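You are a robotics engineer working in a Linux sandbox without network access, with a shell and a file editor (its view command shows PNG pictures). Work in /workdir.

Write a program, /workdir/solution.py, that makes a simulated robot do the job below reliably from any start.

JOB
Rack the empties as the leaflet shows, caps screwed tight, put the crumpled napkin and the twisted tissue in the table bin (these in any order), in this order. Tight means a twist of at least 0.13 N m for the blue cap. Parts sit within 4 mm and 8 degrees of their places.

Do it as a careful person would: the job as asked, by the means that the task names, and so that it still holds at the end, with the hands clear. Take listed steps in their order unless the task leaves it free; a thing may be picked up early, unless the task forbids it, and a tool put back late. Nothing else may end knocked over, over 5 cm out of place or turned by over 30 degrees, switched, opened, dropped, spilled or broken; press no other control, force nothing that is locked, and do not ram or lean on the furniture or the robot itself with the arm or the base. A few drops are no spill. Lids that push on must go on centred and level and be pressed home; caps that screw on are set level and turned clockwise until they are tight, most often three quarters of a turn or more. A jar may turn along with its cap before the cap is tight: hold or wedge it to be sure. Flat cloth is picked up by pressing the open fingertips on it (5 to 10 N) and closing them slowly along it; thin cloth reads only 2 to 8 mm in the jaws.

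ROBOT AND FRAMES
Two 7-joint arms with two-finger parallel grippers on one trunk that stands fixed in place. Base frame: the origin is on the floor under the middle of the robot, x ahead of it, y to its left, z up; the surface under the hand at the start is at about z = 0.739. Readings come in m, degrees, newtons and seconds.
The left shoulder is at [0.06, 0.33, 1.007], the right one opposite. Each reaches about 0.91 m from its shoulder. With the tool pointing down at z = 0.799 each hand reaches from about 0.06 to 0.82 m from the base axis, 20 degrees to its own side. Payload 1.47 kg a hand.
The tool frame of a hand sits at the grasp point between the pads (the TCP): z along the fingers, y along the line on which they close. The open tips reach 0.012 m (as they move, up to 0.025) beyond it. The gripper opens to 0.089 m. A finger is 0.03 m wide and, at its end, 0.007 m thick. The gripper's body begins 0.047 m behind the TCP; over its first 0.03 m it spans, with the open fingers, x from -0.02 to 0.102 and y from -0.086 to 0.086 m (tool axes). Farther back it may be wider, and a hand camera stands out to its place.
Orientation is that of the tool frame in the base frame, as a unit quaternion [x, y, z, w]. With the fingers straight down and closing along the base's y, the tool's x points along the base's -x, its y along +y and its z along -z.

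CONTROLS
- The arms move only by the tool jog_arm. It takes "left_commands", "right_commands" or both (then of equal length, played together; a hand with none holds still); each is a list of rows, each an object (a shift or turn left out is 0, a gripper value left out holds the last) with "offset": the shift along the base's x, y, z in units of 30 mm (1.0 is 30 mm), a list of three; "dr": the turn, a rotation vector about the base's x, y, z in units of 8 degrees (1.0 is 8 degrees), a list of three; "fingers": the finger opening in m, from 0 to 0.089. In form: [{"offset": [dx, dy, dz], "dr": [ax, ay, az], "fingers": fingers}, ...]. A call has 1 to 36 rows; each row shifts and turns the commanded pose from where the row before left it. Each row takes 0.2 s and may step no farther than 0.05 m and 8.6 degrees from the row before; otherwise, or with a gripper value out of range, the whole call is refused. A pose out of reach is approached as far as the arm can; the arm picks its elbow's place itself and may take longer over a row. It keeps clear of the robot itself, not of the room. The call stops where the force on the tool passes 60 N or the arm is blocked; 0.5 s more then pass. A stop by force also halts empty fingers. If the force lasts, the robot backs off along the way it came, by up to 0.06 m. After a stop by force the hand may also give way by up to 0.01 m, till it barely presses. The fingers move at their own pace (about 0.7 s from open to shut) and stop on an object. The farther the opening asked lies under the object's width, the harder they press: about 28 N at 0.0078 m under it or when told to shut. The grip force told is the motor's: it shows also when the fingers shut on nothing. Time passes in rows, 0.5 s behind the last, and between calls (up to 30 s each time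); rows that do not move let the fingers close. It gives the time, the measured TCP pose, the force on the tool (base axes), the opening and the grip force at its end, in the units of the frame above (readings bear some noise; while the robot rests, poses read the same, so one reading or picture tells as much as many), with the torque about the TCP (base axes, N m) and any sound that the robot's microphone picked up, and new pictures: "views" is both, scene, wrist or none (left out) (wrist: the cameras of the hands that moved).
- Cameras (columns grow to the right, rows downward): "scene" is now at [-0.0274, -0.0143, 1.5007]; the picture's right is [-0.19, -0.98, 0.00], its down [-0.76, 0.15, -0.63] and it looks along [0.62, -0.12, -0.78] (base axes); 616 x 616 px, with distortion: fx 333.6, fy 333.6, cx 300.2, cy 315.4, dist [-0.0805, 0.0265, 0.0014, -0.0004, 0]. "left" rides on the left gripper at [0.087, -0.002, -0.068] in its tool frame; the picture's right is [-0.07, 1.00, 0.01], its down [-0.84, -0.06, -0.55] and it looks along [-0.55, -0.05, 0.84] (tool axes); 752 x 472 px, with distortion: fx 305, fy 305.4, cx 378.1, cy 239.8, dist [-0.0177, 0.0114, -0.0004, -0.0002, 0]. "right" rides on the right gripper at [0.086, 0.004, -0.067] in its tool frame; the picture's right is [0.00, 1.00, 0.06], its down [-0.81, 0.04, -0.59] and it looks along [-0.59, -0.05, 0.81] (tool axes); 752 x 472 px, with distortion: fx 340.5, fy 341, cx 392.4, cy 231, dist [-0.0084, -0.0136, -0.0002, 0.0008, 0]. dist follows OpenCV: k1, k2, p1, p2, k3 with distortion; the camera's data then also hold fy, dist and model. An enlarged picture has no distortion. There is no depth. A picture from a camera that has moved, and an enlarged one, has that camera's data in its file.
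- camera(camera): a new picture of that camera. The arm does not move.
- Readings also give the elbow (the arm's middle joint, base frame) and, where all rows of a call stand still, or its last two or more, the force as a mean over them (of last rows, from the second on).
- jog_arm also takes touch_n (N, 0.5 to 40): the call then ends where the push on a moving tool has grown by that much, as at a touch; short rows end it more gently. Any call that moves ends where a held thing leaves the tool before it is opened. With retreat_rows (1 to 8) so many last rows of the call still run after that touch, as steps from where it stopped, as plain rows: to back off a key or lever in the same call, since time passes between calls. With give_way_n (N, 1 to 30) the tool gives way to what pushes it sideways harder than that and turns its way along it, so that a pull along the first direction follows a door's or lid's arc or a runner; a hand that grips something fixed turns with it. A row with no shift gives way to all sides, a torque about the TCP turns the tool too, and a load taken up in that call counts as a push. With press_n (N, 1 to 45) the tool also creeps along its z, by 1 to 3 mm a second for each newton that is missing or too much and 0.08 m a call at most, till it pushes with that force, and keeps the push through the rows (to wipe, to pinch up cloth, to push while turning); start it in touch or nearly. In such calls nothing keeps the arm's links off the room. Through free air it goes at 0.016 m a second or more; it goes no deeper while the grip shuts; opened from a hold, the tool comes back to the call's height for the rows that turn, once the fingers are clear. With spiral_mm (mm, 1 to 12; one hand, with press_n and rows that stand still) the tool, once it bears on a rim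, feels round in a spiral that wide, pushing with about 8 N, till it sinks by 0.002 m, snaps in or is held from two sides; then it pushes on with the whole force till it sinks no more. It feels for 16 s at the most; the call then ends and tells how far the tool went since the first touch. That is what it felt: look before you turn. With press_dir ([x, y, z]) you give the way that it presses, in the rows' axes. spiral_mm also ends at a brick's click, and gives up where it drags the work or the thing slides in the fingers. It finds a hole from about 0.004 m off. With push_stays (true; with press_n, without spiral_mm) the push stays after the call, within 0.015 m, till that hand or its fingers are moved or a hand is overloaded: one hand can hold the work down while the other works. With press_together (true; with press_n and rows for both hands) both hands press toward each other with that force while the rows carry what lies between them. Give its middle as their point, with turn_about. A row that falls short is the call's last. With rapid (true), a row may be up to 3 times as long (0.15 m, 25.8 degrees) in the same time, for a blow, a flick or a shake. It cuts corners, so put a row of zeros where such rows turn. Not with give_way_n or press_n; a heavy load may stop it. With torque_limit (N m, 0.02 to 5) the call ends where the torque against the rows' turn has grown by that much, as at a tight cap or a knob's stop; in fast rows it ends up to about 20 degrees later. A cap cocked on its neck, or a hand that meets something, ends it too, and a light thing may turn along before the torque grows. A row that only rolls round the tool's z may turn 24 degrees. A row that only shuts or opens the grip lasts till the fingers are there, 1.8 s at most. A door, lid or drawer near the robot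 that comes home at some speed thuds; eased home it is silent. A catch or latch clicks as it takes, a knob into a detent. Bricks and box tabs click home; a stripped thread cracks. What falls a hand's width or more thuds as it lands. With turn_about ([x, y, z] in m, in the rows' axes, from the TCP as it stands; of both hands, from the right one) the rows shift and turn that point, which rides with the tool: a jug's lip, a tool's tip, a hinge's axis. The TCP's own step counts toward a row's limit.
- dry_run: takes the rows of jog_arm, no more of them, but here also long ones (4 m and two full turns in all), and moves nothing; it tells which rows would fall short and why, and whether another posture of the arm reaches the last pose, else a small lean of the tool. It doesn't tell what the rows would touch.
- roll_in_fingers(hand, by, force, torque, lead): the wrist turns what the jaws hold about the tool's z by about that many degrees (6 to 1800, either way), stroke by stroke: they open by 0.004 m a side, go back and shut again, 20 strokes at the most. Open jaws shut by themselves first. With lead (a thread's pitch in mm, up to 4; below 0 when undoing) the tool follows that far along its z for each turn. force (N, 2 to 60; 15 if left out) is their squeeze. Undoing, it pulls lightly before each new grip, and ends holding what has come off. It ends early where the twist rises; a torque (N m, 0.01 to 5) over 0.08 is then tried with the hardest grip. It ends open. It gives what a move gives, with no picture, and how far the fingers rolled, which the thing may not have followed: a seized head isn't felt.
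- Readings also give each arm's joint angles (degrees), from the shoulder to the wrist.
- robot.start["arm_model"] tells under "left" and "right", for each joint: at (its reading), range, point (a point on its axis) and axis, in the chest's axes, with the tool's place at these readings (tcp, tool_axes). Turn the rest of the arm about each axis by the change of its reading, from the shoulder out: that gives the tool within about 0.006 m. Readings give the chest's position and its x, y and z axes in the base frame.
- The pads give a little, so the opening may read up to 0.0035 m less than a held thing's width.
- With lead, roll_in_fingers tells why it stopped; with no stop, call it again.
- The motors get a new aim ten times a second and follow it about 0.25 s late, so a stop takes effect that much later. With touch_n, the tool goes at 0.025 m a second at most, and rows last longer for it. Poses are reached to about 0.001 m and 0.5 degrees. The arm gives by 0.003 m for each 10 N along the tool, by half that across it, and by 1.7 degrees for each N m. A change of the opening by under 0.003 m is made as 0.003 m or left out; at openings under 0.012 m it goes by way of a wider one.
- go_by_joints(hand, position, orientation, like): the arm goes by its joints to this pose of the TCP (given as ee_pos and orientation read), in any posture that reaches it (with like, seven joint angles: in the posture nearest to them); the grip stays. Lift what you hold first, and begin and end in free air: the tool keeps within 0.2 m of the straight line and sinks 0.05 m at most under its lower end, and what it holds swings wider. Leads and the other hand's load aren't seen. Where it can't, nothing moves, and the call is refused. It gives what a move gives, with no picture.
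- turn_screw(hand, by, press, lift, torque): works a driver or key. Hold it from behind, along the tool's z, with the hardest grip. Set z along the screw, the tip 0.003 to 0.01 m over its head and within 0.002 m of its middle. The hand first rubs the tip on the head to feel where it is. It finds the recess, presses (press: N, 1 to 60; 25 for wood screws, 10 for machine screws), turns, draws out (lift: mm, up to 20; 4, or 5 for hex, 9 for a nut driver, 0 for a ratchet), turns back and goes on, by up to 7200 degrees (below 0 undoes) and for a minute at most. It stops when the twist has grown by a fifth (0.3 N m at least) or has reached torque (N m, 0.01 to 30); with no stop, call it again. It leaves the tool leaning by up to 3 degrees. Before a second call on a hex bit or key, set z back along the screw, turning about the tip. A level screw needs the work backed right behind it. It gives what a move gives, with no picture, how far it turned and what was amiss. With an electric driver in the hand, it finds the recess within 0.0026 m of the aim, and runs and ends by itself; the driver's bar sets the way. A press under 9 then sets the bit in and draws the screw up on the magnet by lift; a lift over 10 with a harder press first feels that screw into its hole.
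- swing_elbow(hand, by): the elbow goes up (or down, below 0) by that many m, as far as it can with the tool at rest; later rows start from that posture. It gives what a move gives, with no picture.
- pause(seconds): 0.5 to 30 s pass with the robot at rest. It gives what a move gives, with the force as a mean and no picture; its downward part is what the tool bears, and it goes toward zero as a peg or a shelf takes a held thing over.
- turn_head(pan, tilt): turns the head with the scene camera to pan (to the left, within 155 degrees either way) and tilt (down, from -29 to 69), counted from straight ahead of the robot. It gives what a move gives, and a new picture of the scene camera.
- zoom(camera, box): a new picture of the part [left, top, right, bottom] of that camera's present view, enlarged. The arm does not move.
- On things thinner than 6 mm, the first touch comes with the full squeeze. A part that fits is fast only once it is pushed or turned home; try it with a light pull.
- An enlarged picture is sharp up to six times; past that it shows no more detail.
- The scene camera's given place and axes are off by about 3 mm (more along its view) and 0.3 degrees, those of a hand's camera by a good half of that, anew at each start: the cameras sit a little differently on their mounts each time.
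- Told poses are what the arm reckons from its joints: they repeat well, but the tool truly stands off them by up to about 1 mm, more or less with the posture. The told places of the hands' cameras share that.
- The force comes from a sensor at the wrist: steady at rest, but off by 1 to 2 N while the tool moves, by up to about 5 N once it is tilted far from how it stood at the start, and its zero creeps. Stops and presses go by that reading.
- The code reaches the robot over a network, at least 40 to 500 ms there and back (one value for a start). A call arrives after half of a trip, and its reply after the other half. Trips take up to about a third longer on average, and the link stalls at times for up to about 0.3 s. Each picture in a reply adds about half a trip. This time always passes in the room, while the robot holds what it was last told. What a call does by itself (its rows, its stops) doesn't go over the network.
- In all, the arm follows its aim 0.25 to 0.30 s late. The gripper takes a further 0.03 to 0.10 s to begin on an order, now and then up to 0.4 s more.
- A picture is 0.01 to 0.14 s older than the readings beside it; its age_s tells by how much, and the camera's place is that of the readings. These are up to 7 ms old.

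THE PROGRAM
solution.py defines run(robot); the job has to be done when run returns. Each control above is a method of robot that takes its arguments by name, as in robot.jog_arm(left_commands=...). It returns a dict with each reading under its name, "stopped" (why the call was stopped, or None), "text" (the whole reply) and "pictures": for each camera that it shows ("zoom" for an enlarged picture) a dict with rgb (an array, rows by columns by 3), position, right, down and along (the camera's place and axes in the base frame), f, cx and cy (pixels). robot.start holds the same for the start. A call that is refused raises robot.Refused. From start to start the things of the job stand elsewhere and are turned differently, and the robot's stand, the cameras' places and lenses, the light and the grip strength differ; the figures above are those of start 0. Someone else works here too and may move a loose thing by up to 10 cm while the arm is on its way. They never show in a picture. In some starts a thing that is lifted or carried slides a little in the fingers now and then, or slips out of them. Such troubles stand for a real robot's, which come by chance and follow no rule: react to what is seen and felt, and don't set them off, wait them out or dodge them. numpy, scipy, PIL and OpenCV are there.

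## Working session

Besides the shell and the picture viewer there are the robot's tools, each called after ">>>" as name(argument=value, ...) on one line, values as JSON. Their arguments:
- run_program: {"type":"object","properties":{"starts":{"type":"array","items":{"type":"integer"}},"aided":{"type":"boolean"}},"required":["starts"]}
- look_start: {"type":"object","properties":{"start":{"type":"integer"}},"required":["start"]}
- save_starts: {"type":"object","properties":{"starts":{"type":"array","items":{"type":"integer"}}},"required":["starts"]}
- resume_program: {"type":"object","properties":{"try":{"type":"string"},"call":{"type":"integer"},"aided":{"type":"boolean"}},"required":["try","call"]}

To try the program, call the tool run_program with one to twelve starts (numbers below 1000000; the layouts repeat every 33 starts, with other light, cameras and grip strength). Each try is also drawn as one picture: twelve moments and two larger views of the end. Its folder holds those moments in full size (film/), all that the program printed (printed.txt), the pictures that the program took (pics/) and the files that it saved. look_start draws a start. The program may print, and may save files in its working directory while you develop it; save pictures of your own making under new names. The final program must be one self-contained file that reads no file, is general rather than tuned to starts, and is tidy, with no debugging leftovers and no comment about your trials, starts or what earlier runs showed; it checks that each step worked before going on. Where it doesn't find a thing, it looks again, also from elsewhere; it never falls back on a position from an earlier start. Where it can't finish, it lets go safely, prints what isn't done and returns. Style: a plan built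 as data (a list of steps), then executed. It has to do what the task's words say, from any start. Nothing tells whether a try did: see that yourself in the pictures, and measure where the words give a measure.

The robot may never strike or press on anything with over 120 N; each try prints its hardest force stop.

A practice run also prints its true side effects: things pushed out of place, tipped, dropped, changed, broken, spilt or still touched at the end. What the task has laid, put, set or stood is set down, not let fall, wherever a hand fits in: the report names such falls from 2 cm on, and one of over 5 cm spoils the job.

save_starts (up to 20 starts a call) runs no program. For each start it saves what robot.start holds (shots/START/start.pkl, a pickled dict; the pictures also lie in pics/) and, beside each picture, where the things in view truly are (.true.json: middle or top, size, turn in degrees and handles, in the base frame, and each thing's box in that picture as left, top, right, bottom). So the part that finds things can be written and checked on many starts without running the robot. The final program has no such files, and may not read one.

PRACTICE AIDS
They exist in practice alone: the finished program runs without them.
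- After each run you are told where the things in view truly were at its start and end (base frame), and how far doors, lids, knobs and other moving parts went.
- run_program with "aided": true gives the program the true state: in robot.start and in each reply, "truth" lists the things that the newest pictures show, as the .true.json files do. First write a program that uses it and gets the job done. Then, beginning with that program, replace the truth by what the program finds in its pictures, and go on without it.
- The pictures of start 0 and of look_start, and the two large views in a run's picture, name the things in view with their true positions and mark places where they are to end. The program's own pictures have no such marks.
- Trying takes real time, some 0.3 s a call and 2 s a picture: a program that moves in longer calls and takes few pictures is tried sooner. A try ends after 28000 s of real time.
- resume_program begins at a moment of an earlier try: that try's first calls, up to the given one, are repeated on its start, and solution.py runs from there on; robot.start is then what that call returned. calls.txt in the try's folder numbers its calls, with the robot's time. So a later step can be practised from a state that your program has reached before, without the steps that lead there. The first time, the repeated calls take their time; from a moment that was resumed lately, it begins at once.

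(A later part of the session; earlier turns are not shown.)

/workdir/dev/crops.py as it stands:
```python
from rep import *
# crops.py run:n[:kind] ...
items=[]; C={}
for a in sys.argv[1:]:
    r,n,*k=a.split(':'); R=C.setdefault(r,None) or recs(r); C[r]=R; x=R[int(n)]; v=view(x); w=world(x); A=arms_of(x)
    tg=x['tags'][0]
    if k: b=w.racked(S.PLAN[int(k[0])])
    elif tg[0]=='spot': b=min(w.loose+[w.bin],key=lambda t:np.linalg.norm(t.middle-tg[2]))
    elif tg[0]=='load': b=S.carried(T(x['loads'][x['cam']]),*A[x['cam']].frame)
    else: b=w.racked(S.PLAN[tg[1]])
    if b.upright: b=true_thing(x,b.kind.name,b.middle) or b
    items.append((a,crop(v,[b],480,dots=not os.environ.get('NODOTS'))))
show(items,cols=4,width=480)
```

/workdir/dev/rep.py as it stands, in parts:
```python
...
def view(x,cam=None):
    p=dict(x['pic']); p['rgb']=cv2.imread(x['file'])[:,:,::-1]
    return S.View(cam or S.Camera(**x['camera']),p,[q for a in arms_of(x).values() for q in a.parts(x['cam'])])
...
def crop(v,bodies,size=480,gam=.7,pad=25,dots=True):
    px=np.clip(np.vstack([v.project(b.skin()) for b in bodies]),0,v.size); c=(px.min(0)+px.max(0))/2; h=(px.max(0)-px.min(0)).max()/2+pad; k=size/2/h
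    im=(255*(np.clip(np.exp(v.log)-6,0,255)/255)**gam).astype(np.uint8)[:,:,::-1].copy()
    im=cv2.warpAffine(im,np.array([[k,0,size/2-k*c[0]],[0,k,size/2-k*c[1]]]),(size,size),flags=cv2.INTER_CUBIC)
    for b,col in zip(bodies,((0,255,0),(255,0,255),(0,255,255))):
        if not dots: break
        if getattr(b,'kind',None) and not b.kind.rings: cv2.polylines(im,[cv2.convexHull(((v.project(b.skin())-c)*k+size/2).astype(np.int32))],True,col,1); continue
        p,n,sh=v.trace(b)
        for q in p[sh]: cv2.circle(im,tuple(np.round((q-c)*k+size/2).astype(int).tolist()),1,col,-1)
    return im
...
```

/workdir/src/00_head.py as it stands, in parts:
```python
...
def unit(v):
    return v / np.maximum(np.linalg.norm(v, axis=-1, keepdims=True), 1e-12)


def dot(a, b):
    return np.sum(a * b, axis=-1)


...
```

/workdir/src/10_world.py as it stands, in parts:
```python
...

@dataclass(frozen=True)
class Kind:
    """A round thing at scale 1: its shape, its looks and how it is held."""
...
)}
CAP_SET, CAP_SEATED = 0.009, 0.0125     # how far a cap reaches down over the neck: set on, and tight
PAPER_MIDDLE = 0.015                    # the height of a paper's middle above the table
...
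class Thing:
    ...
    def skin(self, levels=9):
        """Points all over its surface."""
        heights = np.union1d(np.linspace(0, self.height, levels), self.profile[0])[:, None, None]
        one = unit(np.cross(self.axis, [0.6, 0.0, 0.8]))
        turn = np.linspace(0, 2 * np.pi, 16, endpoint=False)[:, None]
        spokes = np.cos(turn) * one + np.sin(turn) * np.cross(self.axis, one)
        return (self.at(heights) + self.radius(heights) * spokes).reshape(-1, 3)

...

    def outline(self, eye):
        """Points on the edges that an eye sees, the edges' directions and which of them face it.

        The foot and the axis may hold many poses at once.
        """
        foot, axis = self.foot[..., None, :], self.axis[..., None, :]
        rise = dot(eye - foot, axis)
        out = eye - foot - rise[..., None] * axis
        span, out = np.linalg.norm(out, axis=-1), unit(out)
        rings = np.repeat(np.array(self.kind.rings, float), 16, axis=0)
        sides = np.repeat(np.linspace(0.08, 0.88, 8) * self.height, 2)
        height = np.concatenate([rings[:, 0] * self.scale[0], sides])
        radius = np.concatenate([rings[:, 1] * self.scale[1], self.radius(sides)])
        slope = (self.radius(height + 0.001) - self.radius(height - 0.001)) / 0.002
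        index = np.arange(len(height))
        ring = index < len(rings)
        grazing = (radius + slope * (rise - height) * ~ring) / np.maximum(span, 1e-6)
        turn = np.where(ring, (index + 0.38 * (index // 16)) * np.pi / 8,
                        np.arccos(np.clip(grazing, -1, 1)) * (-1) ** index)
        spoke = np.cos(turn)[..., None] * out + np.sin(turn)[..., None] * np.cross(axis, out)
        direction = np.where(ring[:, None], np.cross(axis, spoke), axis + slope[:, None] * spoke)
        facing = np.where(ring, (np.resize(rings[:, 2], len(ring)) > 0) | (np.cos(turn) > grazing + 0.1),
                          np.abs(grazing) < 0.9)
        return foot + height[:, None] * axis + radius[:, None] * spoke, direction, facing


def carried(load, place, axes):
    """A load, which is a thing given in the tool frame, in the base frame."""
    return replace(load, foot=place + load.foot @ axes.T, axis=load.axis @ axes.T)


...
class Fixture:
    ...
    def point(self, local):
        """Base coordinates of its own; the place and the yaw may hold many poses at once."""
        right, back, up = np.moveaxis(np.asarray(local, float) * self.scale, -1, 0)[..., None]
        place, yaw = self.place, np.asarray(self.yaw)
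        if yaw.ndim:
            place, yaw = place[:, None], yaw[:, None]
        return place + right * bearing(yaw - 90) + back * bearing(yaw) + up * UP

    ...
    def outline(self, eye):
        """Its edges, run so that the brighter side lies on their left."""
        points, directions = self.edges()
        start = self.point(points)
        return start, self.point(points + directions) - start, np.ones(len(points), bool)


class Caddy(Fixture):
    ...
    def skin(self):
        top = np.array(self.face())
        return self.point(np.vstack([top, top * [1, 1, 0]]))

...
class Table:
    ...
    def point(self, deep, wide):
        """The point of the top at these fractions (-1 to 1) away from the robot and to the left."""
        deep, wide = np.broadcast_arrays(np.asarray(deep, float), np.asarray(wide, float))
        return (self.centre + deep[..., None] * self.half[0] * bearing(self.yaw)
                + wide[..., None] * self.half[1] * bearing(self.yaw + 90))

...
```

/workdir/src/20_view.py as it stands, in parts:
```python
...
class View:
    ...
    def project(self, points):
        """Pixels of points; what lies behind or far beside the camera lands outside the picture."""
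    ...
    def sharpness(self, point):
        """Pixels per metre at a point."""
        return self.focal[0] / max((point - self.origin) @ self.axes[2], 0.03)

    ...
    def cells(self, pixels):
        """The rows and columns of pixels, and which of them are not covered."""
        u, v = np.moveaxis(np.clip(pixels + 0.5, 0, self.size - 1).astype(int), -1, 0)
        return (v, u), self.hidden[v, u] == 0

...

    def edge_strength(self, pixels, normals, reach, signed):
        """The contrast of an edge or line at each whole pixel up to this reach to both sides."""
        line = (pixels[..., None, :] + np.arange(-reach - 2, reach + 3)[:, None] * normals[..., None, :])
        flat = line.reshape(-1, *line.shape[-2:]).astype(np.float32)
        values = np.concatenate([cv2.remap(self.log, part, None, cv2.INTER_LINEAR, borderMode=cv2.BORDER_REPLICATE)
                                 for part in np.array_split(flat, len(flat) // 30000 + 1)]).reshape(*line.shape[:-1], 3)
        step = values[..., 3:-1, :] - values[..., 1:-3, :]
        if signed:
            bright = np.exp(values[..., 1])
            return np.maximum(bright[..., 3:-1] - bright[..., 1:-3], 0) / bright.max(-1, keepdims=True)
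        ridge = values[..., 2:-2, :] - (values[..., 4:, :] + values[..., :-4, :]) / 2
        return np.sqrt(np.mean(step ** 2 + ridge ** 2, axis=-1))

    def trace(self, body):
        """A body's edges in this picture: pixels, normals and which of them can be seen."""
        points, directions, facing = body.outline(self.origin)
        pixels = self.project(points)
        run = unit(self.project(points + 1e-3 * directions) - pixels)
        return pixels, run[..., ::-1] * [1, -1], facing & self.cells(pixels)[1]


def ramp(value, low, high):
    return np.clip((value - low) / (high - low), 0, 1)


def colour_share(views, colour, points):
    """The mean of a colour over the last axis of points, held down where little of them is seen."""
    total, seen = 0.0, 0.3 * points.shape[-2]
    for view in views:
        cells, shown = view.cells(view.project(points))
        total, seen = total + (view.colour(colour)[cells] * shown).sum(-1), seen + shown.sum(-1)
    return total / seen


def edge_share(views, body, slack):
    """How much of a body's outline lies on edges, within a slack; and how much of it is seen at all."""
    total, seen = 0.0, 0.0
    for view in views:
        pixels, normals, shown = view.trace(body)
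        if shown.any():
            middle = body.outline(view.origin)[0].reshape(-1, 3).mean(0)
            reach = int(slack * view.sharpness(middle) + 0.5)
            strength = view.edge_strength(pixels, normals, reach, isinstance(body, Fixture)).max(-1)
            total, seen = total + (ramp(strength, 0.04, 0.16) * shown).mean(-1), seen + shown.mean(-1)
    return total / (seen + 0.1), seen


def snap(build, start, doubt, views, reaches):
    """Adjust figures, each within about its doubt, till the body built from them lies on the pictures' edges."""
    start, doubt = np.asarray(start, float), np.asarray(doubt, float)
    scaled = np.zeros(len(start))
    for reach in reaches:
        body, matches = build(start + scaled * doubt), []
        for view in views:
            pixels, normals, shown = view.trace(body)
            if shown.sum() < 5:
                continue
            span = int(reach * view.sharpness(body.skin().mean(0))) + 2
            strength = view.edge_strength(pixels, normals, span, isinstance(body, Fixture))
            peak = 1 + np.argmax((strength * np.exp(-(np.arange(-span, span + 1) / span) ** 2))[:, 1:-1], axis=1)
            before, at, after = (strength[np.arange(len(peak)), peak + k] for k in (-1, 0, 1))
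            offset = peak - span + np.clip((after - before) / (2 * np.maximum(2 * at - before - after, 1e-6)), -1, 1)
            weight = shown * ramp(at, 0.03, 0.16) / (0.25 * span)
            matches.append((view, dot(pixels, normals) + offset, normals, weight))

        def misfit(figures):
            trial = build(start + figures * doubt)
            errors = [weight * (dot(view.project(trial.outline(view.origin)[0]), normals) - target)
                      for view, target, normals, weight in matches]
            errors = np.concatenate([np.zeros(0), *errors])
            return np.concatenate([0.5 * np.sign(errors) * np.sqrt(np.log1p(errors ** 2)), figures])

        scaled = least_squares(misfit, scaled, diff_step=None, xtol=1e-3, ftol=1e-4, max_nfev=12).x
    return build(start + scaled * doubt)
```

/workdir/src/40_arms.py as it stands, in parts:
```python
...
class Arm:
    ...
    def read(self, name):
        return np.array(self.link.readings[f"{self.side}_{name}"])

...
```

View /workdir/out/learn_glass.png

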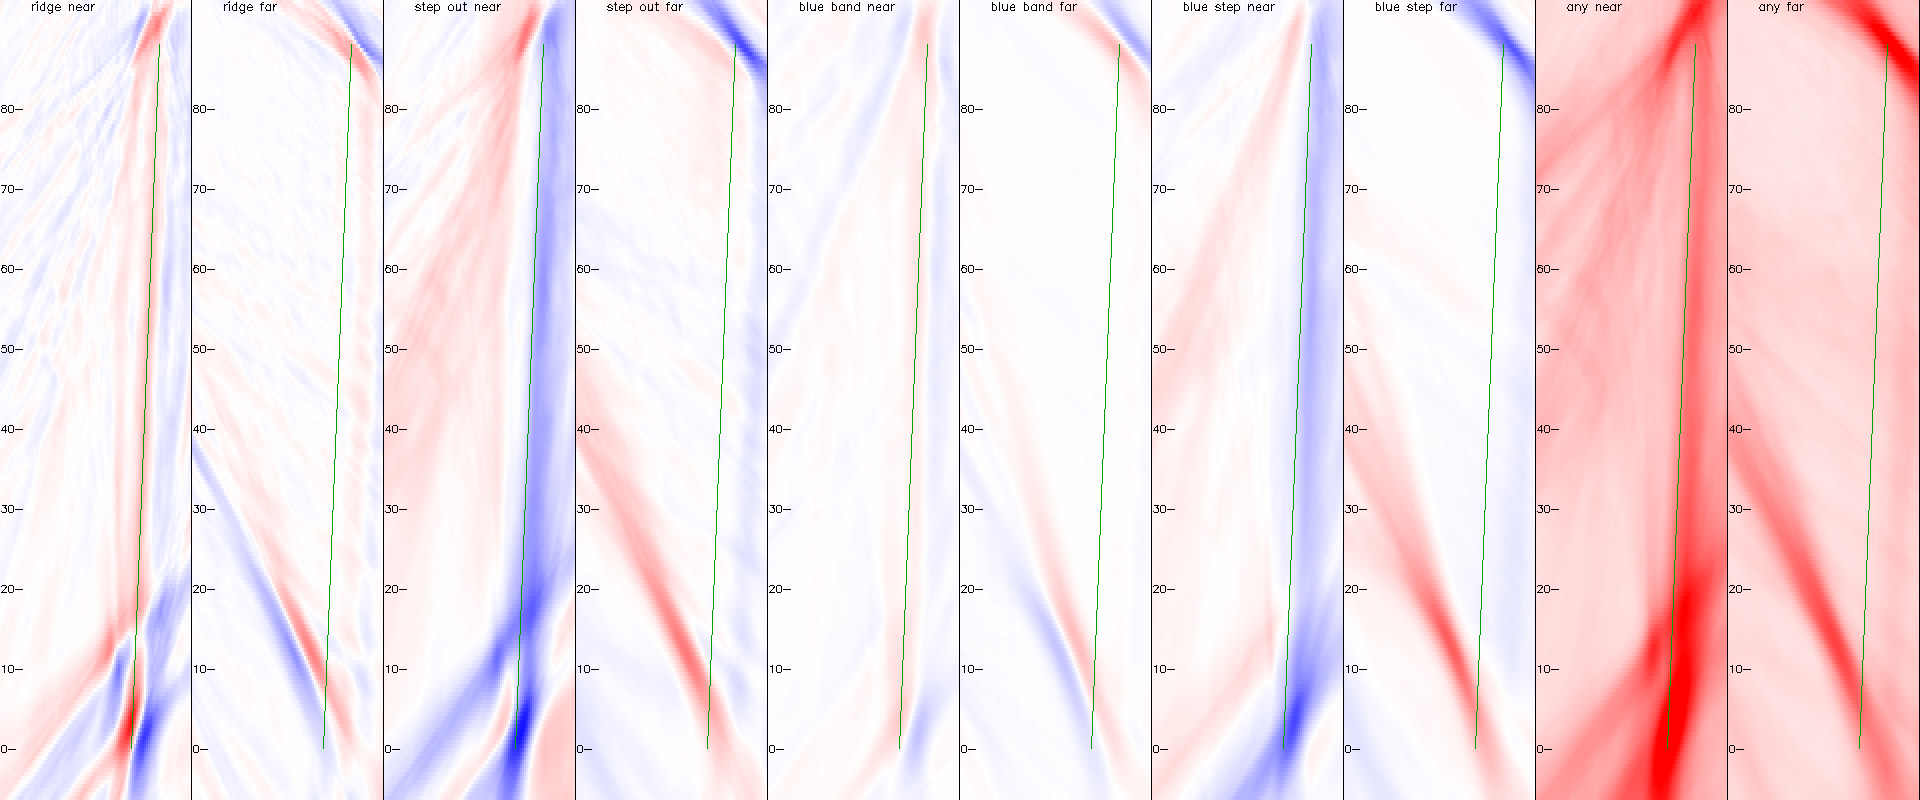

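```bash
cd /workdir/dev && NODOTS=1 python3 crops.py 018_start0:60 018_start0:63 018_start0:71 018_start0:79 018_start0:85 018_start0:88 018_start0:98 018_start0:141:2 018_start0:241 018_start0:265 018_start0:274 018_start0:344
```

```text
(no output)
```

View /workdir/out/a.png

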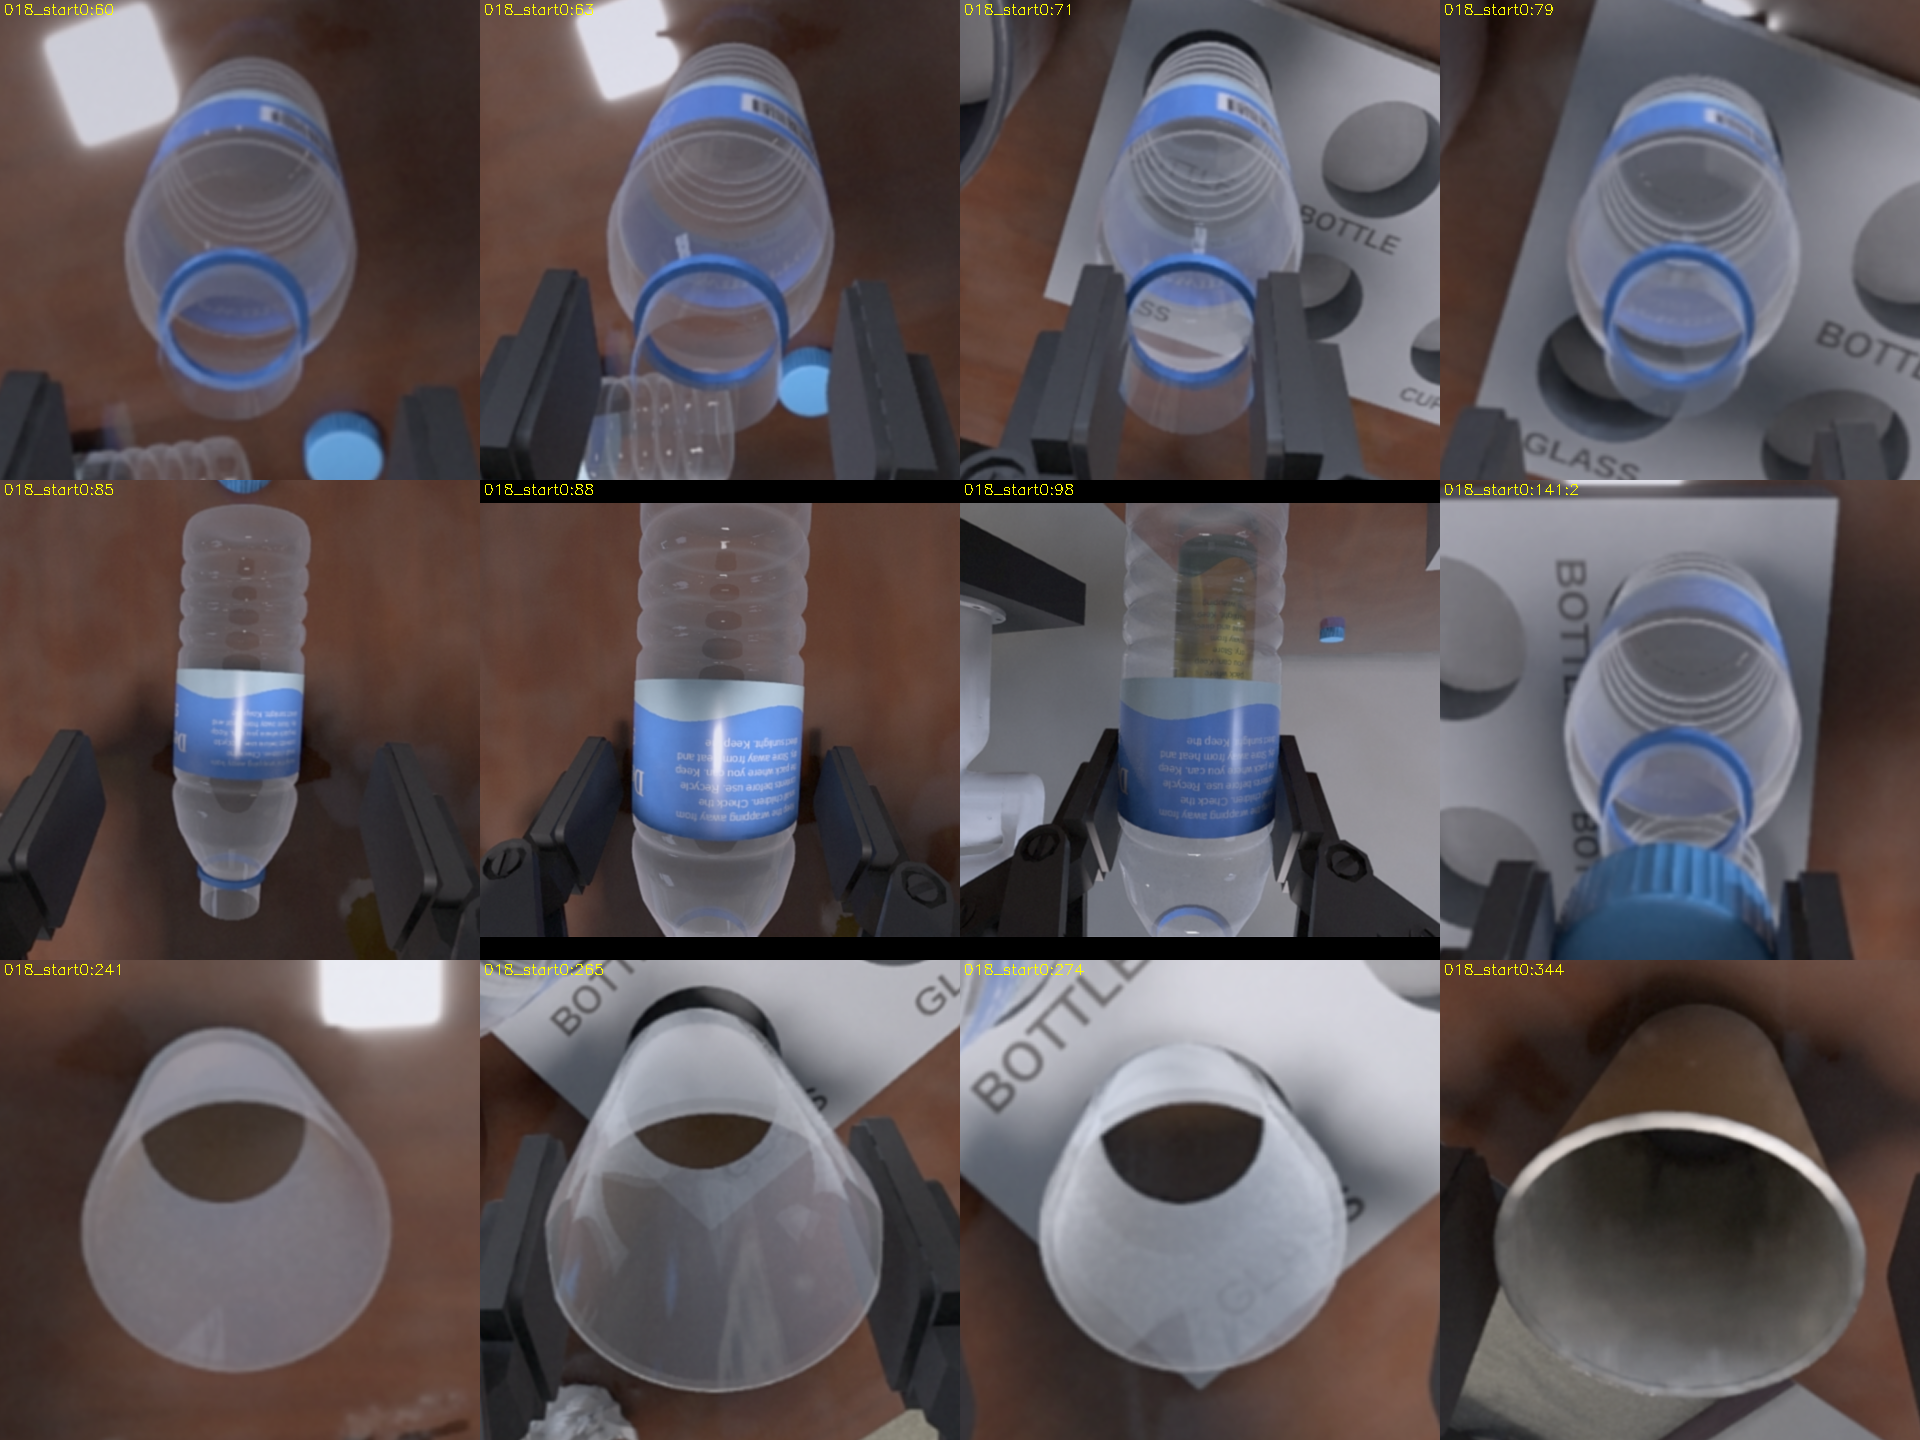

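```bash
cd /workdir && grep -v "survey\|Done" runs/018_start35/log.txt | cut -c1-130 | head -50; echo; grep "can\|bottle" runs/018_start9/log.txt | cut -c1-130 | head -40
```

```text
[19]   caddy q=0.98 (0.599 -0.079 0.743) -21.0 0.997
[23]   down short 12.5
[24]   level 0.7438 true 0.7430
[46]   trued (0.599 -0.079 0.744) -21.1 0.997 scene[-1.2 -0.9 1.6 -0.6 0.3 -3.3] left[-0.5 -1.0 0.6 -0.4 -0.1 0.4] right[-0.7 0.8 
[54]   caddy q=0.98 (0.599 -0.079 0.744) -21.0 0.997
[54]   transfer right bottle tilt 8.0 pick(0.518 -0.311 0.926 0 8) -> Stand(0.673 -0.011 0.750)
[57]   spot bottle q=0.26 err[-7.9 -0.6 0.5] tilt 0/0.0 moved [-7.6 2.0 0.0]
[61]   spot bottle q=0.24 err[0.7 -0.8 0.5] tilt 0/0.0 moved [8.6 -0.2 -0.0]
[61] >> rack bottle (back left): the bottle has moved
[73]   caddy q=0.98 (0.599 -0.079 0.744) -21.0 0.997
[73]   transfer right bottle tilt 8.0 pick(0.518 -0.311 0.926 0 8) -> Stand(0.673 -0.011 0.750)
[76]   spot bottle q=0.25 err[-7.8 -0.8 0.5] tilt 0/0.0 moved [-7.5 1.8 0.0]
[79]   spot bottle q=0.26 err[0.4 -0.9 0.5] tilt 0/0.0 moved [8.2 -0.1 -0.0]
[79] >> rack bottle (back left): the bottle has moved
[109]   caddy q=0.99 (0.599 -0.079 0.744) -21.0 0.997
[109]   transfer right bottle tilt 8.0 pick(0.517 -0.310 0.926 0 8) -> Stand(0.673 -0.011 0.750)
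[112]   spot bottle q=0.27 err[-8.0 -1.0 0.5] tilt 0/0.0 moved [-7.1 0.7 0.0]
[117]   spot bottle q=0.26 err[-12.4 -0.8 0.5] tilt 0/0.0 moved [-4.4 0.2 0.0]
[118]   grip 21.6 -> 25.3 9.2N
[120]   load bottle q=0.79 err[-2.4 -0.9 -5.9] tilt 1/0.4 dfoot [7.0 -0.5 6.8]
[123]   load bottle q=0.77 err[-3.5 -3.1 -7.9] tilt 1/0.7 dfoot [1.5 -0.1 9.5]
[123]   caddy q=0.74 err[0.4 -0.5 0.7] yaw -0.1 s 0.997/0.993
[127]   down short 28.5
[128]   load bottle q=0.76 err[-3.1 -2.8 -8.2] tilt 1/0.9 dfoot [1.0 -0.2 8.4]
[130]   load bottle q=0.76 err[-3.1 -3.4 -8.2] tilt 1/1.0 dfoot [1.5 -0.2 8.7]
[130]   caddy q=0.74 err[0.5 -0.4 0.7] yaw -0.1 s 0.997/0.993
[134]   down short 28.6
[135]   load bottle q=0.78 err[-3.2 -2.7 -8.7] tilt 1/1.0 dfoot [-0.5 -0.1 8.8]
[137]   load bottle q=0.74 err[-1.8 -1.7 2.4] tilt 1/3.6 dfoot [0.2 -0.2 -3.3]
[137]   caddy q=0.73 err[-0.0 -0.6 0.7] yaw -0.1 s 0.997/0.993
[140]   down short 28.1
[141]   load bottle q=0.78 err[-3.4 -2.4 -6.8] tilt 2/2.4 dfoot [-3.3 -0.4 5.9]
[142] >> rack bottle (back left): it does not go all the way down
[143]   load bottle q=0.79 err[-2.7 -2.3 -6.8] tilt 2/2.2 dfoot [-3.0 -0.0 6.5]
[146]   load bottle q=0.80 err[-0.6 -1.9 -1.4] tilt 3/4.2 dfoot [-2.7 -0.4 1.2]
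[151]   down short 2.2
[152]   load bottle q=0.80 err[-2.0 -3.0 -8.6] tilt 2/2.7 dfoot [-4.0 -0.0 7.7]
[164]   caddy q=0.98 (0.599 -0.079 0.744) -21.0 0.997
[164]   transfer left bottle tilt 8.0 pick(0.468 0.080 0.926 -30 8) -> Stand(0.673 -0.011 0.750)
[167]   spot bottle q=0.38 err[-0.1 -0.8 0.5] tilt 0/0.0 moved [-0.0 -0.4 -0.0]
[172]   spot bottle q=0.24 err[0.7 -1.2 0.5] tilt 0/0.0 moved [0.8 -0.4 -0.0]
[173]   grip 21.6 -> 25.3 9.9N
[175]   load bottle q=0.79 err[-0.8 0.4 -2.1] tilt 1/0.1 dfoot [-1.4 0.4 1.4]
[178]   load bottle q=0.80 err[-1.5 0.1 3.9] tilt 2/0.1 dfoot [-1.1 0.4 3.6]
[178]   caddy q=0.85 err[-0.3 -1.3 0.7] yaw -0.1 s 0.997/0.993
[181]   down short 30.2
[182]   load bottle q=0.79 err[-1.6 0.7 3.7] tilt 1/0.7 dfoot [-1.4 0.2 0.8]
[184]   load bottle q=0.79 err[-2.3 0.1 3.2] tilt 1/0.7 dfoot [-1.2 0.2 0.4]
[184]   caddy q=0.87 err[-0.4 -1.0 0.7] yaw -0.1 s 0.997/0.993
[187]   down short 30.0

[17]   survey  missing {} cup3 can1 bot4 bot2 pap9 pap3 cap3 cap3 gla5 gla3
[52]   survey  missing {} cup1 can1 bot3 bot1 pap8 pap1 cap2 cap1 gla4 gla2
[52]   transfer left bottle tilt 0.0 pick(0.529 0.066 0.914 -30 0) -> Stand(0.707 0.224 0.741)
[55]   spot bottle q=0.24 err[-0.2 1.7 1.2] tilt 0/0.0 moved [-0.1 0.9 0.0]
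[59]   spot bottle q=0.29 err[-1.8 2.0 1.2] tilt 0/0.0 moved [-1.6 0.3 0.0]
[62]   load bottle q=0.83 err[0.0 0.5 2.4] tilt 1/0.8 dfoot [2.8 0.4 -0.9]
[65]   load bottle q=0.78 err[1.0 0.5 3.5] tilt 1/1.6 dfoot [4.7 0.1 -1.6]
[69]   load bottle q=0.79 err[0.7 1.3 2.7] tilt 1/1.5 dfoot [4.0 0.1 -1.3]
[71]   load bottle q=0.77 err[-0.2 1.0 -0.2] tilt 1/0.5 dfoot [2.7 -0.0 -1.2]
[77]   load bottle q=0.80 err[0.0 0.3 2.0] tilt 0/0.6 dfoot [-0.2 0.3 -0.4]
[80] >> Done: rack bottle (back left)
[80]   transfer right bottle tilt 75.0 pick(0.610 -0.198 0.770 92 -15) -> Stand(0.558 -0.107 0.735)
[85]   spot bottle q=0.52 err[3.2 -16.3 3.7] tilt 92/90.0 moved [4.3 -18.6 0.0]
[90]   spot bottle q=0.40 err[0.6 5.4 3.7] tilt 92/90.0 moved [-2.7 21.6 0.0]
[94]   spot bottle q=0.45 err[-1.2 -14.9 3.7] tilt 92/90.0 moved [-1.7 -20.2 -0.0]
[98]   spot bottle q=0.19 err[-2.1 -6.8 3.7] tilt 92/90.0 moved [-0.9 8.1 0.0]
[98] >> rack bottle (back middle): the bottle has moved
[113]   survey {'thorough': False} missing {} cup1 can1 bot2 pap8 pap1 cap2 cap1 gla4 gla2
[113]   transfer right bottle tilt 75.0 pick(0.610 -0.199 0.770 92 -15) -> Stand(0.558 -0.107 0.735)
[117]   spot bottle q=0.51 err[1.8 -14.3 3.7] tilt 92/90.0 moved [2.9 -16.3 0.0]
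[120]   spot bottle q=0.48 err[0.5 6.8 3.7] tilt 92/90.0 moved [-1.3 21.1 0.0]
[123]   spot bottle q=0.47 err[-2.4 -18.5 3.7] tilt 92/90.0 moved [-2.9 -25.4 -0.0]
[127]   spot bottle q=0.10 err[-2.1 -20.8 3.4] tilt 92/90.0 moved [0.4 -2.2 -0.3]
[127] >> rack bottle (back middle): the bottle is not where it was
[159]   survey {'thorough': True} missing {} cup1 can1 bot4 pap7 pap1 cap2 cap1 gla3 gla2
[159]   transfer left bottle tilt -65.0 pick(0.609 -0.203 0.770 -86 25) -> Stand(0.558 -0.107 0.735)
[162]   spot bottle q=0.58 err[1.0 0.3 3.7] tilt 92/90.0 moved [2.4 4.4 0.0]
[166]   spot bottle q=0.57 err[0.8 0.1 3.4] tilt 92/90.0 moved [-0.3 -0.2 -0.3]
[169]   load bottle q=0.60 err[0.5 3.5 -2.3] tilt 92/93.9 dfoot [-4.8 -0.1 0.7]
[173]   load bottle q=0.56 err[-1.0 -1.8 2.5] tilt 1/1.0 dfoot [-2.6 -0.2 2.3]
[179]   load bottle q=0.58 err[-1.2 -1.8 2.4] tilt 1/0.6 dfoot [-2.1 -0.2 1.9]
[181]   transfer left bottle tilt 8.0 pick(0.556 -0.106 0.914 -40 8) -> Stand(0.734 0.140 0.741)
[185]   spot bottle q=0.38 err[1.2 -0.7 1.2] tilt 0/0.0 moved [3.4 -0.3 -0.0]
[189]   spot bottle q=0.29 err[1.4 -0.8 1.2] tilt 0/0.0 moved [0.2 -0.1 -0.0]
[192]   load bottle q=0.82 err[0.5 0.8 -1.9] tilt 0/0.2 dfoot [-2.4 -0.0 3.4]
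[195]   load bottle q=0.79 err[0.5 0.6 0.5] tilt 0/0.5 dfoot [-2.7 -0.7 2.8]
[200]   load bottle q=0.82 err[-0.3 0.2 0.2] tilt 0/0.8 dfoot [-0.6 -0.3 1.3]
[203] >> Done: rack bottle (back middle)
[366]   survey {'thorough': False} missing {} cup1 can1 pap8 pap1 gla3 gla2 cap0
[421]   transfer right can tilt 32.0 pick(0.707 -0.136 0.860 30 32) -> Stand(0.759 0.056 0.741)
```

```bash
cd /workdir && python3 - <<'EOF'
import re
def sub(path, old, new, count=1):
    s=open(path).read(); assert old in s,(path,old[:60]); open(path,'w').write(s.replace(old,new,count))
p='src/10_world.py'
s=open(p).read()
a=s.index('@dataclass(frozen=True)\nclass Kind'); b=s.index('CAP_SET, CAP_SEATED')
s=s[:a]+'''# How the inner or upper side of an edge differs from the other one, as weights of red, green and blue.
ANY, BRIGHTER, DARKER = (0, 0, 0), (0, 1, 0), (0, -1, 0)
BLUER, LESS_BLUE = (-.5, 0, .5), (.5, 0, -.5)


@dataclass(frozen=True)
class Kind:
    """A round thing at scale 1: its shape, its looks and how it is held."""
    name: str
    profile: tuple      # (height, radius) from the foot up
    rings: tuple = ()   # edges round it: (height, radius, seen all round, contrast)
    sides: tuple = ()   # stretches of its silhouette: (from height, to height, contrast)
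    patches: tuple = () # level discs of one colour: (height, radius, colour)
    bite: float = 0.0   # how far below the top the fingertips reach
    squeeze: float = 0.0


KINDS = {kind.name: kind for kind in (
    Kind("bottle",
         profile=((0, .020), (.004, .026), (.010, .028), (.116, .028), (.130, .0255), (.142, .0195), (.152, .0140),
                  (.172, .0134)),
         rings=((.157, .0160, True, BLUER), (.157, .0130, True, LESS_BLUE), (.108, .028, False, LESS_BLUE),
                (.065, .028, False, BRIGHTER)),
         sides=((.012, .055, ANY), (.076, .104, BLUER), (.118, .145, ANY)),
         patches=((.088, .023, "blue"), (.030, .015, "other"), (.135, .010, "other")), bite=0.014, squeeze=0.006),
    Kind("can", profile=((0, .022), (.005, .0263), (.120, .0263), (.134, .0222)),
         rings=((.134, .0218, True, ANY), (.134, .0218, True, ANY), (.003, .0245, False, ANY)),
         sides=((.012, .058, ANY), (.072, .118, ANY)),
         patches=((.065, .012, "yellow"), (.134, .014, "other")), bite=0.028, squeeze=0.006),
    Kind("glass", profile=((0, .0255), (.088, .029)),
         rings=((.088, .0283, True, ANY), (.088, .0283, True, ANY), (.010, .0228, True, ANY), (0, .0255, False, ANY)),
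         sides=((.008, .038, ANY), (.048, .078, ANY)),
         patches=((.050, .015, "other"), (.010, .015, "amber"), (.080, .018, "other")), bite=0.025, squeeze=0.003),
    Kind("cup", profile=((0, .022), (.069, .0277), (.072, .029)),
         rings=((.0712, .0284, True, ANY), (.0712, .0284, True, ANY), (.0712, .0284, True, ANY)),
         sides=((.006, .030, ANY), (.039, .063, ANY)),
         patches=((.072, .024, "pale"),), bite=0.022, squeeze=0.007),
    Kind("cap", profile=((0, .0163), (.015, .0163)),
         rings=((.015, .0160, True, ANY), (.015, .0160, True, ANY)),
         sides=((.002, .013, BLUER),),
         patches=((.015, .012, "blue"),), bite=0.012, squeeze=0.012),
    Kind("bin", profile=((0, .057), (.124, .067), (.130, .070)),
         rings=((.128, .0680, True, ANY), (.128, .0680, True, ANY), (0, .057, False, ANY)),
         sides=((.010, .055, ANY), (.070, .115, ANY)),
         patches=((.130, .050, "dark"), (.065, .040, "dark"))),
    Kind("paper", profile=((0, .6), (.2, 1), (.8, 1), (1, .6))),
)}
'''+s[b:]
a=s.index('    def outline(self, eye):\n        """Points on the edges'); b=s.index('def carried')
s=s[:a]+'''    def outline(self, eye):
        """Points on the edges that an eye sees, the edges' directions and contrasts, and which of them face it.

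        The foot and the axis may hold many poses at once.
        """
        foot, axis = self.foot[..., None, :], self.axis[..., None, :]
        rise = dot(eye - foot, axis)
        out = eye - foot - rise[..., None] * axis
        span, out = np.linalg.norm(out, axis=-1), unit(out)
        rings = np.repeat([(*ring, *contrast) for *ring, contrast in self.kind.rings], 24, axis=0)
        sides = np.repeat([(height, *contrast) for low, high, contrast in self.kind.sides
                           for height in np.linspace(low, high, 5)], 2, axis=0)
        height = np.concatenate([rings[:, 0], sides[:, 0]]) * self.scale[0]
        radius = np.concatenate([rings[:, 1] * self.scale[1], self.radius(height[len(rings):])])
        slope = (self.radius(height + 0.001) - self.radius(height - 0.001)) / 0.002
        index = np.arange(len(height))
        ring, hand = index < len(rings), (-1) ** index
        grazing = (radius + slope * (rise - height) * ~ring) / np.maximum(span, 1e-6)
        turn = np.where(ring, (index + 0.38 * (index // 24)) * np.pi / 12, np.arccos(np.clip(grazing, -1, 1)) * hand)
        spoke = np.cos(turn)[..., None] * out + np.sin(turn)[..., None] * np.cross(axis, out)
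        direction = np.where(ring[:, None], np.cross(axis, spoke), hand[:, None] * (axis + slope[:, None] * spoke))
        facing = np.where(ring, (np.resize(rings[:, 2], len(ring)) > 0) | (np.cos(turn) > grazing + 0.1),
                          np.abs(grazing) < 0.9)
        return (foot + height[:, None] * axis + radius[:, None] * spoke, direction,
                np.vstack([rings[:, 3:], sides[:, 1:]]), facing)


'''+s[b:]
open(p,'w').write(s)
sub(p,'return start, self.point(points + directions) - start, np.ones(len(points), bool)','return start, self.point(points + directions) - start, np.array([BRIGHTER]), True')
p='src/20_view.py'
s=open(p).read()
a=s.index('    def edge_strength'); b=s.index('def ramp')
s=s[:a]+'''    def trace(self, body, reach):
        """A body's edges in this picture: pixels, normals, which can be seen, and how strong an edge of the
        right contrast there is at each whole pixel up to this reach to both sides."""
        points, directions, contrasts, facing = body.outline(self.origin)
        pixels = self.project(points)
        normals = unit(self.project(points + 1e-3 * directions) - pixels)[..., ::-1] * [1, -1]
        line = pixels[..., None, :] + np.arange(-reach - 2, reach + 3)[:, None] * normals[..., None, :]
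        flat = line.reshape(-1, *line.shape[-2:]).astype(np.float32)
        values = np.concatenate([cv2.remap(self.log, part, None, cv2.INTER_LINEAR, borderMode=cv2.BORDER_REPLICATE)
                                 for part in np.array_split(flat, len(flat) // 30000 + 1)]).reshape(*line.shape[:-1], 3)
        step = values[..., 3:-1, :] - values[..., 1:-3, :]
        ridge = values[..., 2:-2, :] - (values[..., 4:, :] + values[..., :-4, :]) / 2
        light = np.exp(values - values.max(-2, keepdims=True))
        strength = np.where(contrasts.any(-1, keepdims=True),
                            np.maximum(dot(light[..., 3:-1, :] - light[..., 1:-3, :], contrasts[:, None]), 0),
                            np.sqrt(np.mean(step ** 2 + ridge ** 2, axis=-1)))
        return pixels, normals, facing & self.cells(pixels)[1], strength


'''+s[b:]
a=s.index('    for view in views:\n        pixels, normals, shown = view.trace(body)\n        if shown.any'); b=s.index('    return total / (seen + 0.1), seen')
s=s[:a]+'''    for view in views:
        middle = body.outline(view.origin)[0].reshape(-1, 3).mean(0)
        *_, shown, strength = view.trace(body, int(slack * view.sharpness(middle) + 0.5))
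        total, seen = total + (ramp(strength.max(-1), 0.04, 0.16) * shown).mean(-1), seen + shown.mean(-1)
'''+s[b:]
a=s.index('            pixels, normals, shown = view.trace(body)\n            if shown.sum'); b=s.index('            peak = 1 +')
s=s[:a]+'''            span = int(reach * view.sharpness(body.skin().mean(0))) + 2
            pixels, normals, shown, strength = view.trace(body, span)
            if shown.sum() < 5:
                continue
'''+s[b:]
open(p,'w').write(s)
EOF
grep -n "trace(" dev/*.py; sed -i 's/p,n,sh=v.trace(b)/p,n,sh,_=v.trace(b,0)/' dev/rep.py; cat dev/vis.py dev/core.py dev/data.py dev/t_things.py dev/all.sh
```

```text
dev/rep.py:41:        p,n,sh=v.trace(b)
import sys; sys.path.insert(0,'/workdir/dev')
import data,cv2,numpy as np,time
from scipy.spatial.transform import Rotation
from core import load_src
S=load_src()
np.set_printoptions(precision=4,suppress=True,linewidth=200)
def draw(v,bodies,gam=0.75):
    im=(255*(np.clip(np.exp(v.log)-6,0,255)/255)**gam).astype(np.uint8)[:,:,::-1].copy()
    for b in bodies:
        if getattr(b,'kind',None) is not None and not b.kind.rings:
            cv2.polylines(im,[cv2.convexHull(v.project(b.skin()).astype(np.int32))],True,(0,255,0),1); continue
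        pts,d,f=b.outline(v.origin); px=v.project(pts)
        for p in px[f]:
            if 0<=p[0]<v.size[0] and 0<=p[1]<v.size[1]: im[int(p[1]+.5)%v.size[1],int(p[0]+.5)%v.size[0]]=(0,255,0)
    return im
def cams():
    return {'scene':S.Camera(np.array([.003,.003,.005,.005,.005,.005])),'left':S.Camera(np.array([.0017,.0017,.003,.003,.003,.003])),'right':S.Camera(np.array([.0017,.0017,.003,.003,.003,.003]))}
def views(r):
    C=cams(); out=[]
    link=type('L',(),{})(); link.readings=r['readings']
    arms={h:S.Arm(link,h) for h in S.SIDES}
    for c,b,p in r['views'][1:]:
        parts=[q for a in arms.values() for q in a.parts(c)]
        out.append(S.View(C[c],p,parts))
    return C,out
import glob
def load_src(upto='99'):
    ns={'__name__':'solution'}
    import sys,types
    m=types.ModuleType('solution'); sys.modules['solution']=m
    for f in sorted(glob.glob('/workdir/src/*.py')):
        if f.split('/')[-1][:2]<=upto: exec(compile(open(f).read(),f,'exec'),m.__dict__)
    return m
import glob,pickle,numpy as np
def surveys():
    out={}
    for f in glob.glob('/workdir/runs/01[345]_*/survey.pkl'):
        k=int(f.split('start')[1].split('/')[0]); out[k%33]=(k,f)
    return dict(sorted(out.items()))
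def load(layout):
    k,f=surveys()[layout]; rec=pickle.load(open(f,'rb'))
    import json
    T=[]
    lists=[t for t in rec['truth'] if t]+[rec['start_truth'] or []]+[json.load(open(g))['things'] for g in glob.glob(f'/workdir/shots/{layout}/pics/*.true.json')]
    for l in lists:
        for t in l:
            if 'centre' not in t: continue
            if not any(u['name']==t['name'] and np.hypot(u['centre'][0]-t['centre'][0],u['centre'][1]-t['centre'][1])<0.01 for u in T): T.append(t)
    rec['T']=T; rec['start']=k
    cap=[t for t in T if 'cap' in t['name']][0]; rec['z']=np.mean([t['foot_top_z'][0] for t in T if t['name'] in('blue cap','drained can','used tumbler','paper cup')])
    rec['s']=np.mean([t['size'][2]/h for t in T for n,h in(('drained bottle',0.172),('drained can',0.134)) if t['name']==n])
    return rec
from vis import *
NAMES={'bottle':'bottle','can':'can','glass':'tumbler','cup':'cup','cap':'cap','bin':'bin'}
for L in (map(int,sys.argv[1:]) if sys.argv[1:] else data.surveys()):
    r=data.load(L); t0=time.time(); C,V=views(r)
    t=S.find_table(V[0],0.739)
    full=[V[0],V[4],V[6]]
    for v in full: v.camera.wood=S.wood_tint(v,t.grid(0.02))
    c,q=S.find_fixture(full,S.Caddy,t.grid(0.01).reshape(-1,3),t.yaw+np.arange(-75,76,7.5),[1.0])
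    c=S.align_cameras([V[2],V[5],V[7]],c,[.02,.02,.01,8,.06],[.012,.006,.003,.002])
    for v in full:
        cells,shown=v.cells(v.project(c.point(c.patches()[0]))); v.camera.white=np.median(v.tint[cells][shown],0); v.colours=None
    t.centre[2]=c.place[2]
    for v in V: v.cover([c])
    le,ql=S.find_fixture(full,S.Leaflet,t.grid(0.015).reshape(-1,3),t.yaw+np.arange(-30,31,5),[.94,1,1.06])
    bodies=[c,le]; G=t.grid(0.004)[5:-5,5:-5].reshape(-1,3); G=G[np.minimum(*[np.linalg.norm((G-sh)[:,:2],axis=1) for sh in S.SHOULDER.values()])<0.96]; out=f'{L:2d} {q:.2f} {ql:.2f}'
    use=[V[i] for i in (1,2,3,4,5,6,7)]
    for name,lying in (('bin',0),('cup',0),('can',0),('bottle',1),('paper',0),('paper',0),('bottle',0),('cap',0),('cap',0),('glass',0),('glass',0),('paper',0),('glass',0),('cap',0),('can',0),('cup',0),('bottle',0),('bottle',1)):
        for v in V: v.cover(bodies)
        th,q=S.find_paper(use,t.grid(0.003),0.003) if name=='paper' else S.find_thing(use,S.KINDS[name],1.0 if name=='bin' else c.scale,G,lying)
        if th is None: out+=' None'; continue
        e=min([np.hypot(*(th.middle[:2]-x['centre'][:2])) for x in r['T'] if (('corners' in x) if name=='paper' else NAMES[name] in x['name'] and (x['tilt']>45)==lying)] or [9])
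        if len(bodies)<13: bodies.append(th); out+=f' |{name[:3]} {q*100:.0f} {e*1000:2.0f}'
        else: out+=f' ({q*100:.0f})'
    print(out,round(time.time()-t0,1),flush=True)
    cv2.imwrite(f'/workdir/out/t{L}.png',np.vstack([np.hstack([draw(v,bodies) for v in V[1:4]]),np.pad(np.hstack([draw(V[i],bodies) for i in (5,7)]),((0,0),(0,616*3-752*2),(0,0)))]))
#!/bin/bash
cd /workdir/dev; export OMP_NUM_THREADS=1 OPENBLAS_NUM_THREADS=1
python3 $1 0 1 2 3 4 5 6 7 8 9 > /tmp/a 2>&1 & python3 $1 10 11 12 13 14 15 16 17 18 19 > /tmp/b 2>&1; wait; cat /tmp/a /tmp/b
```

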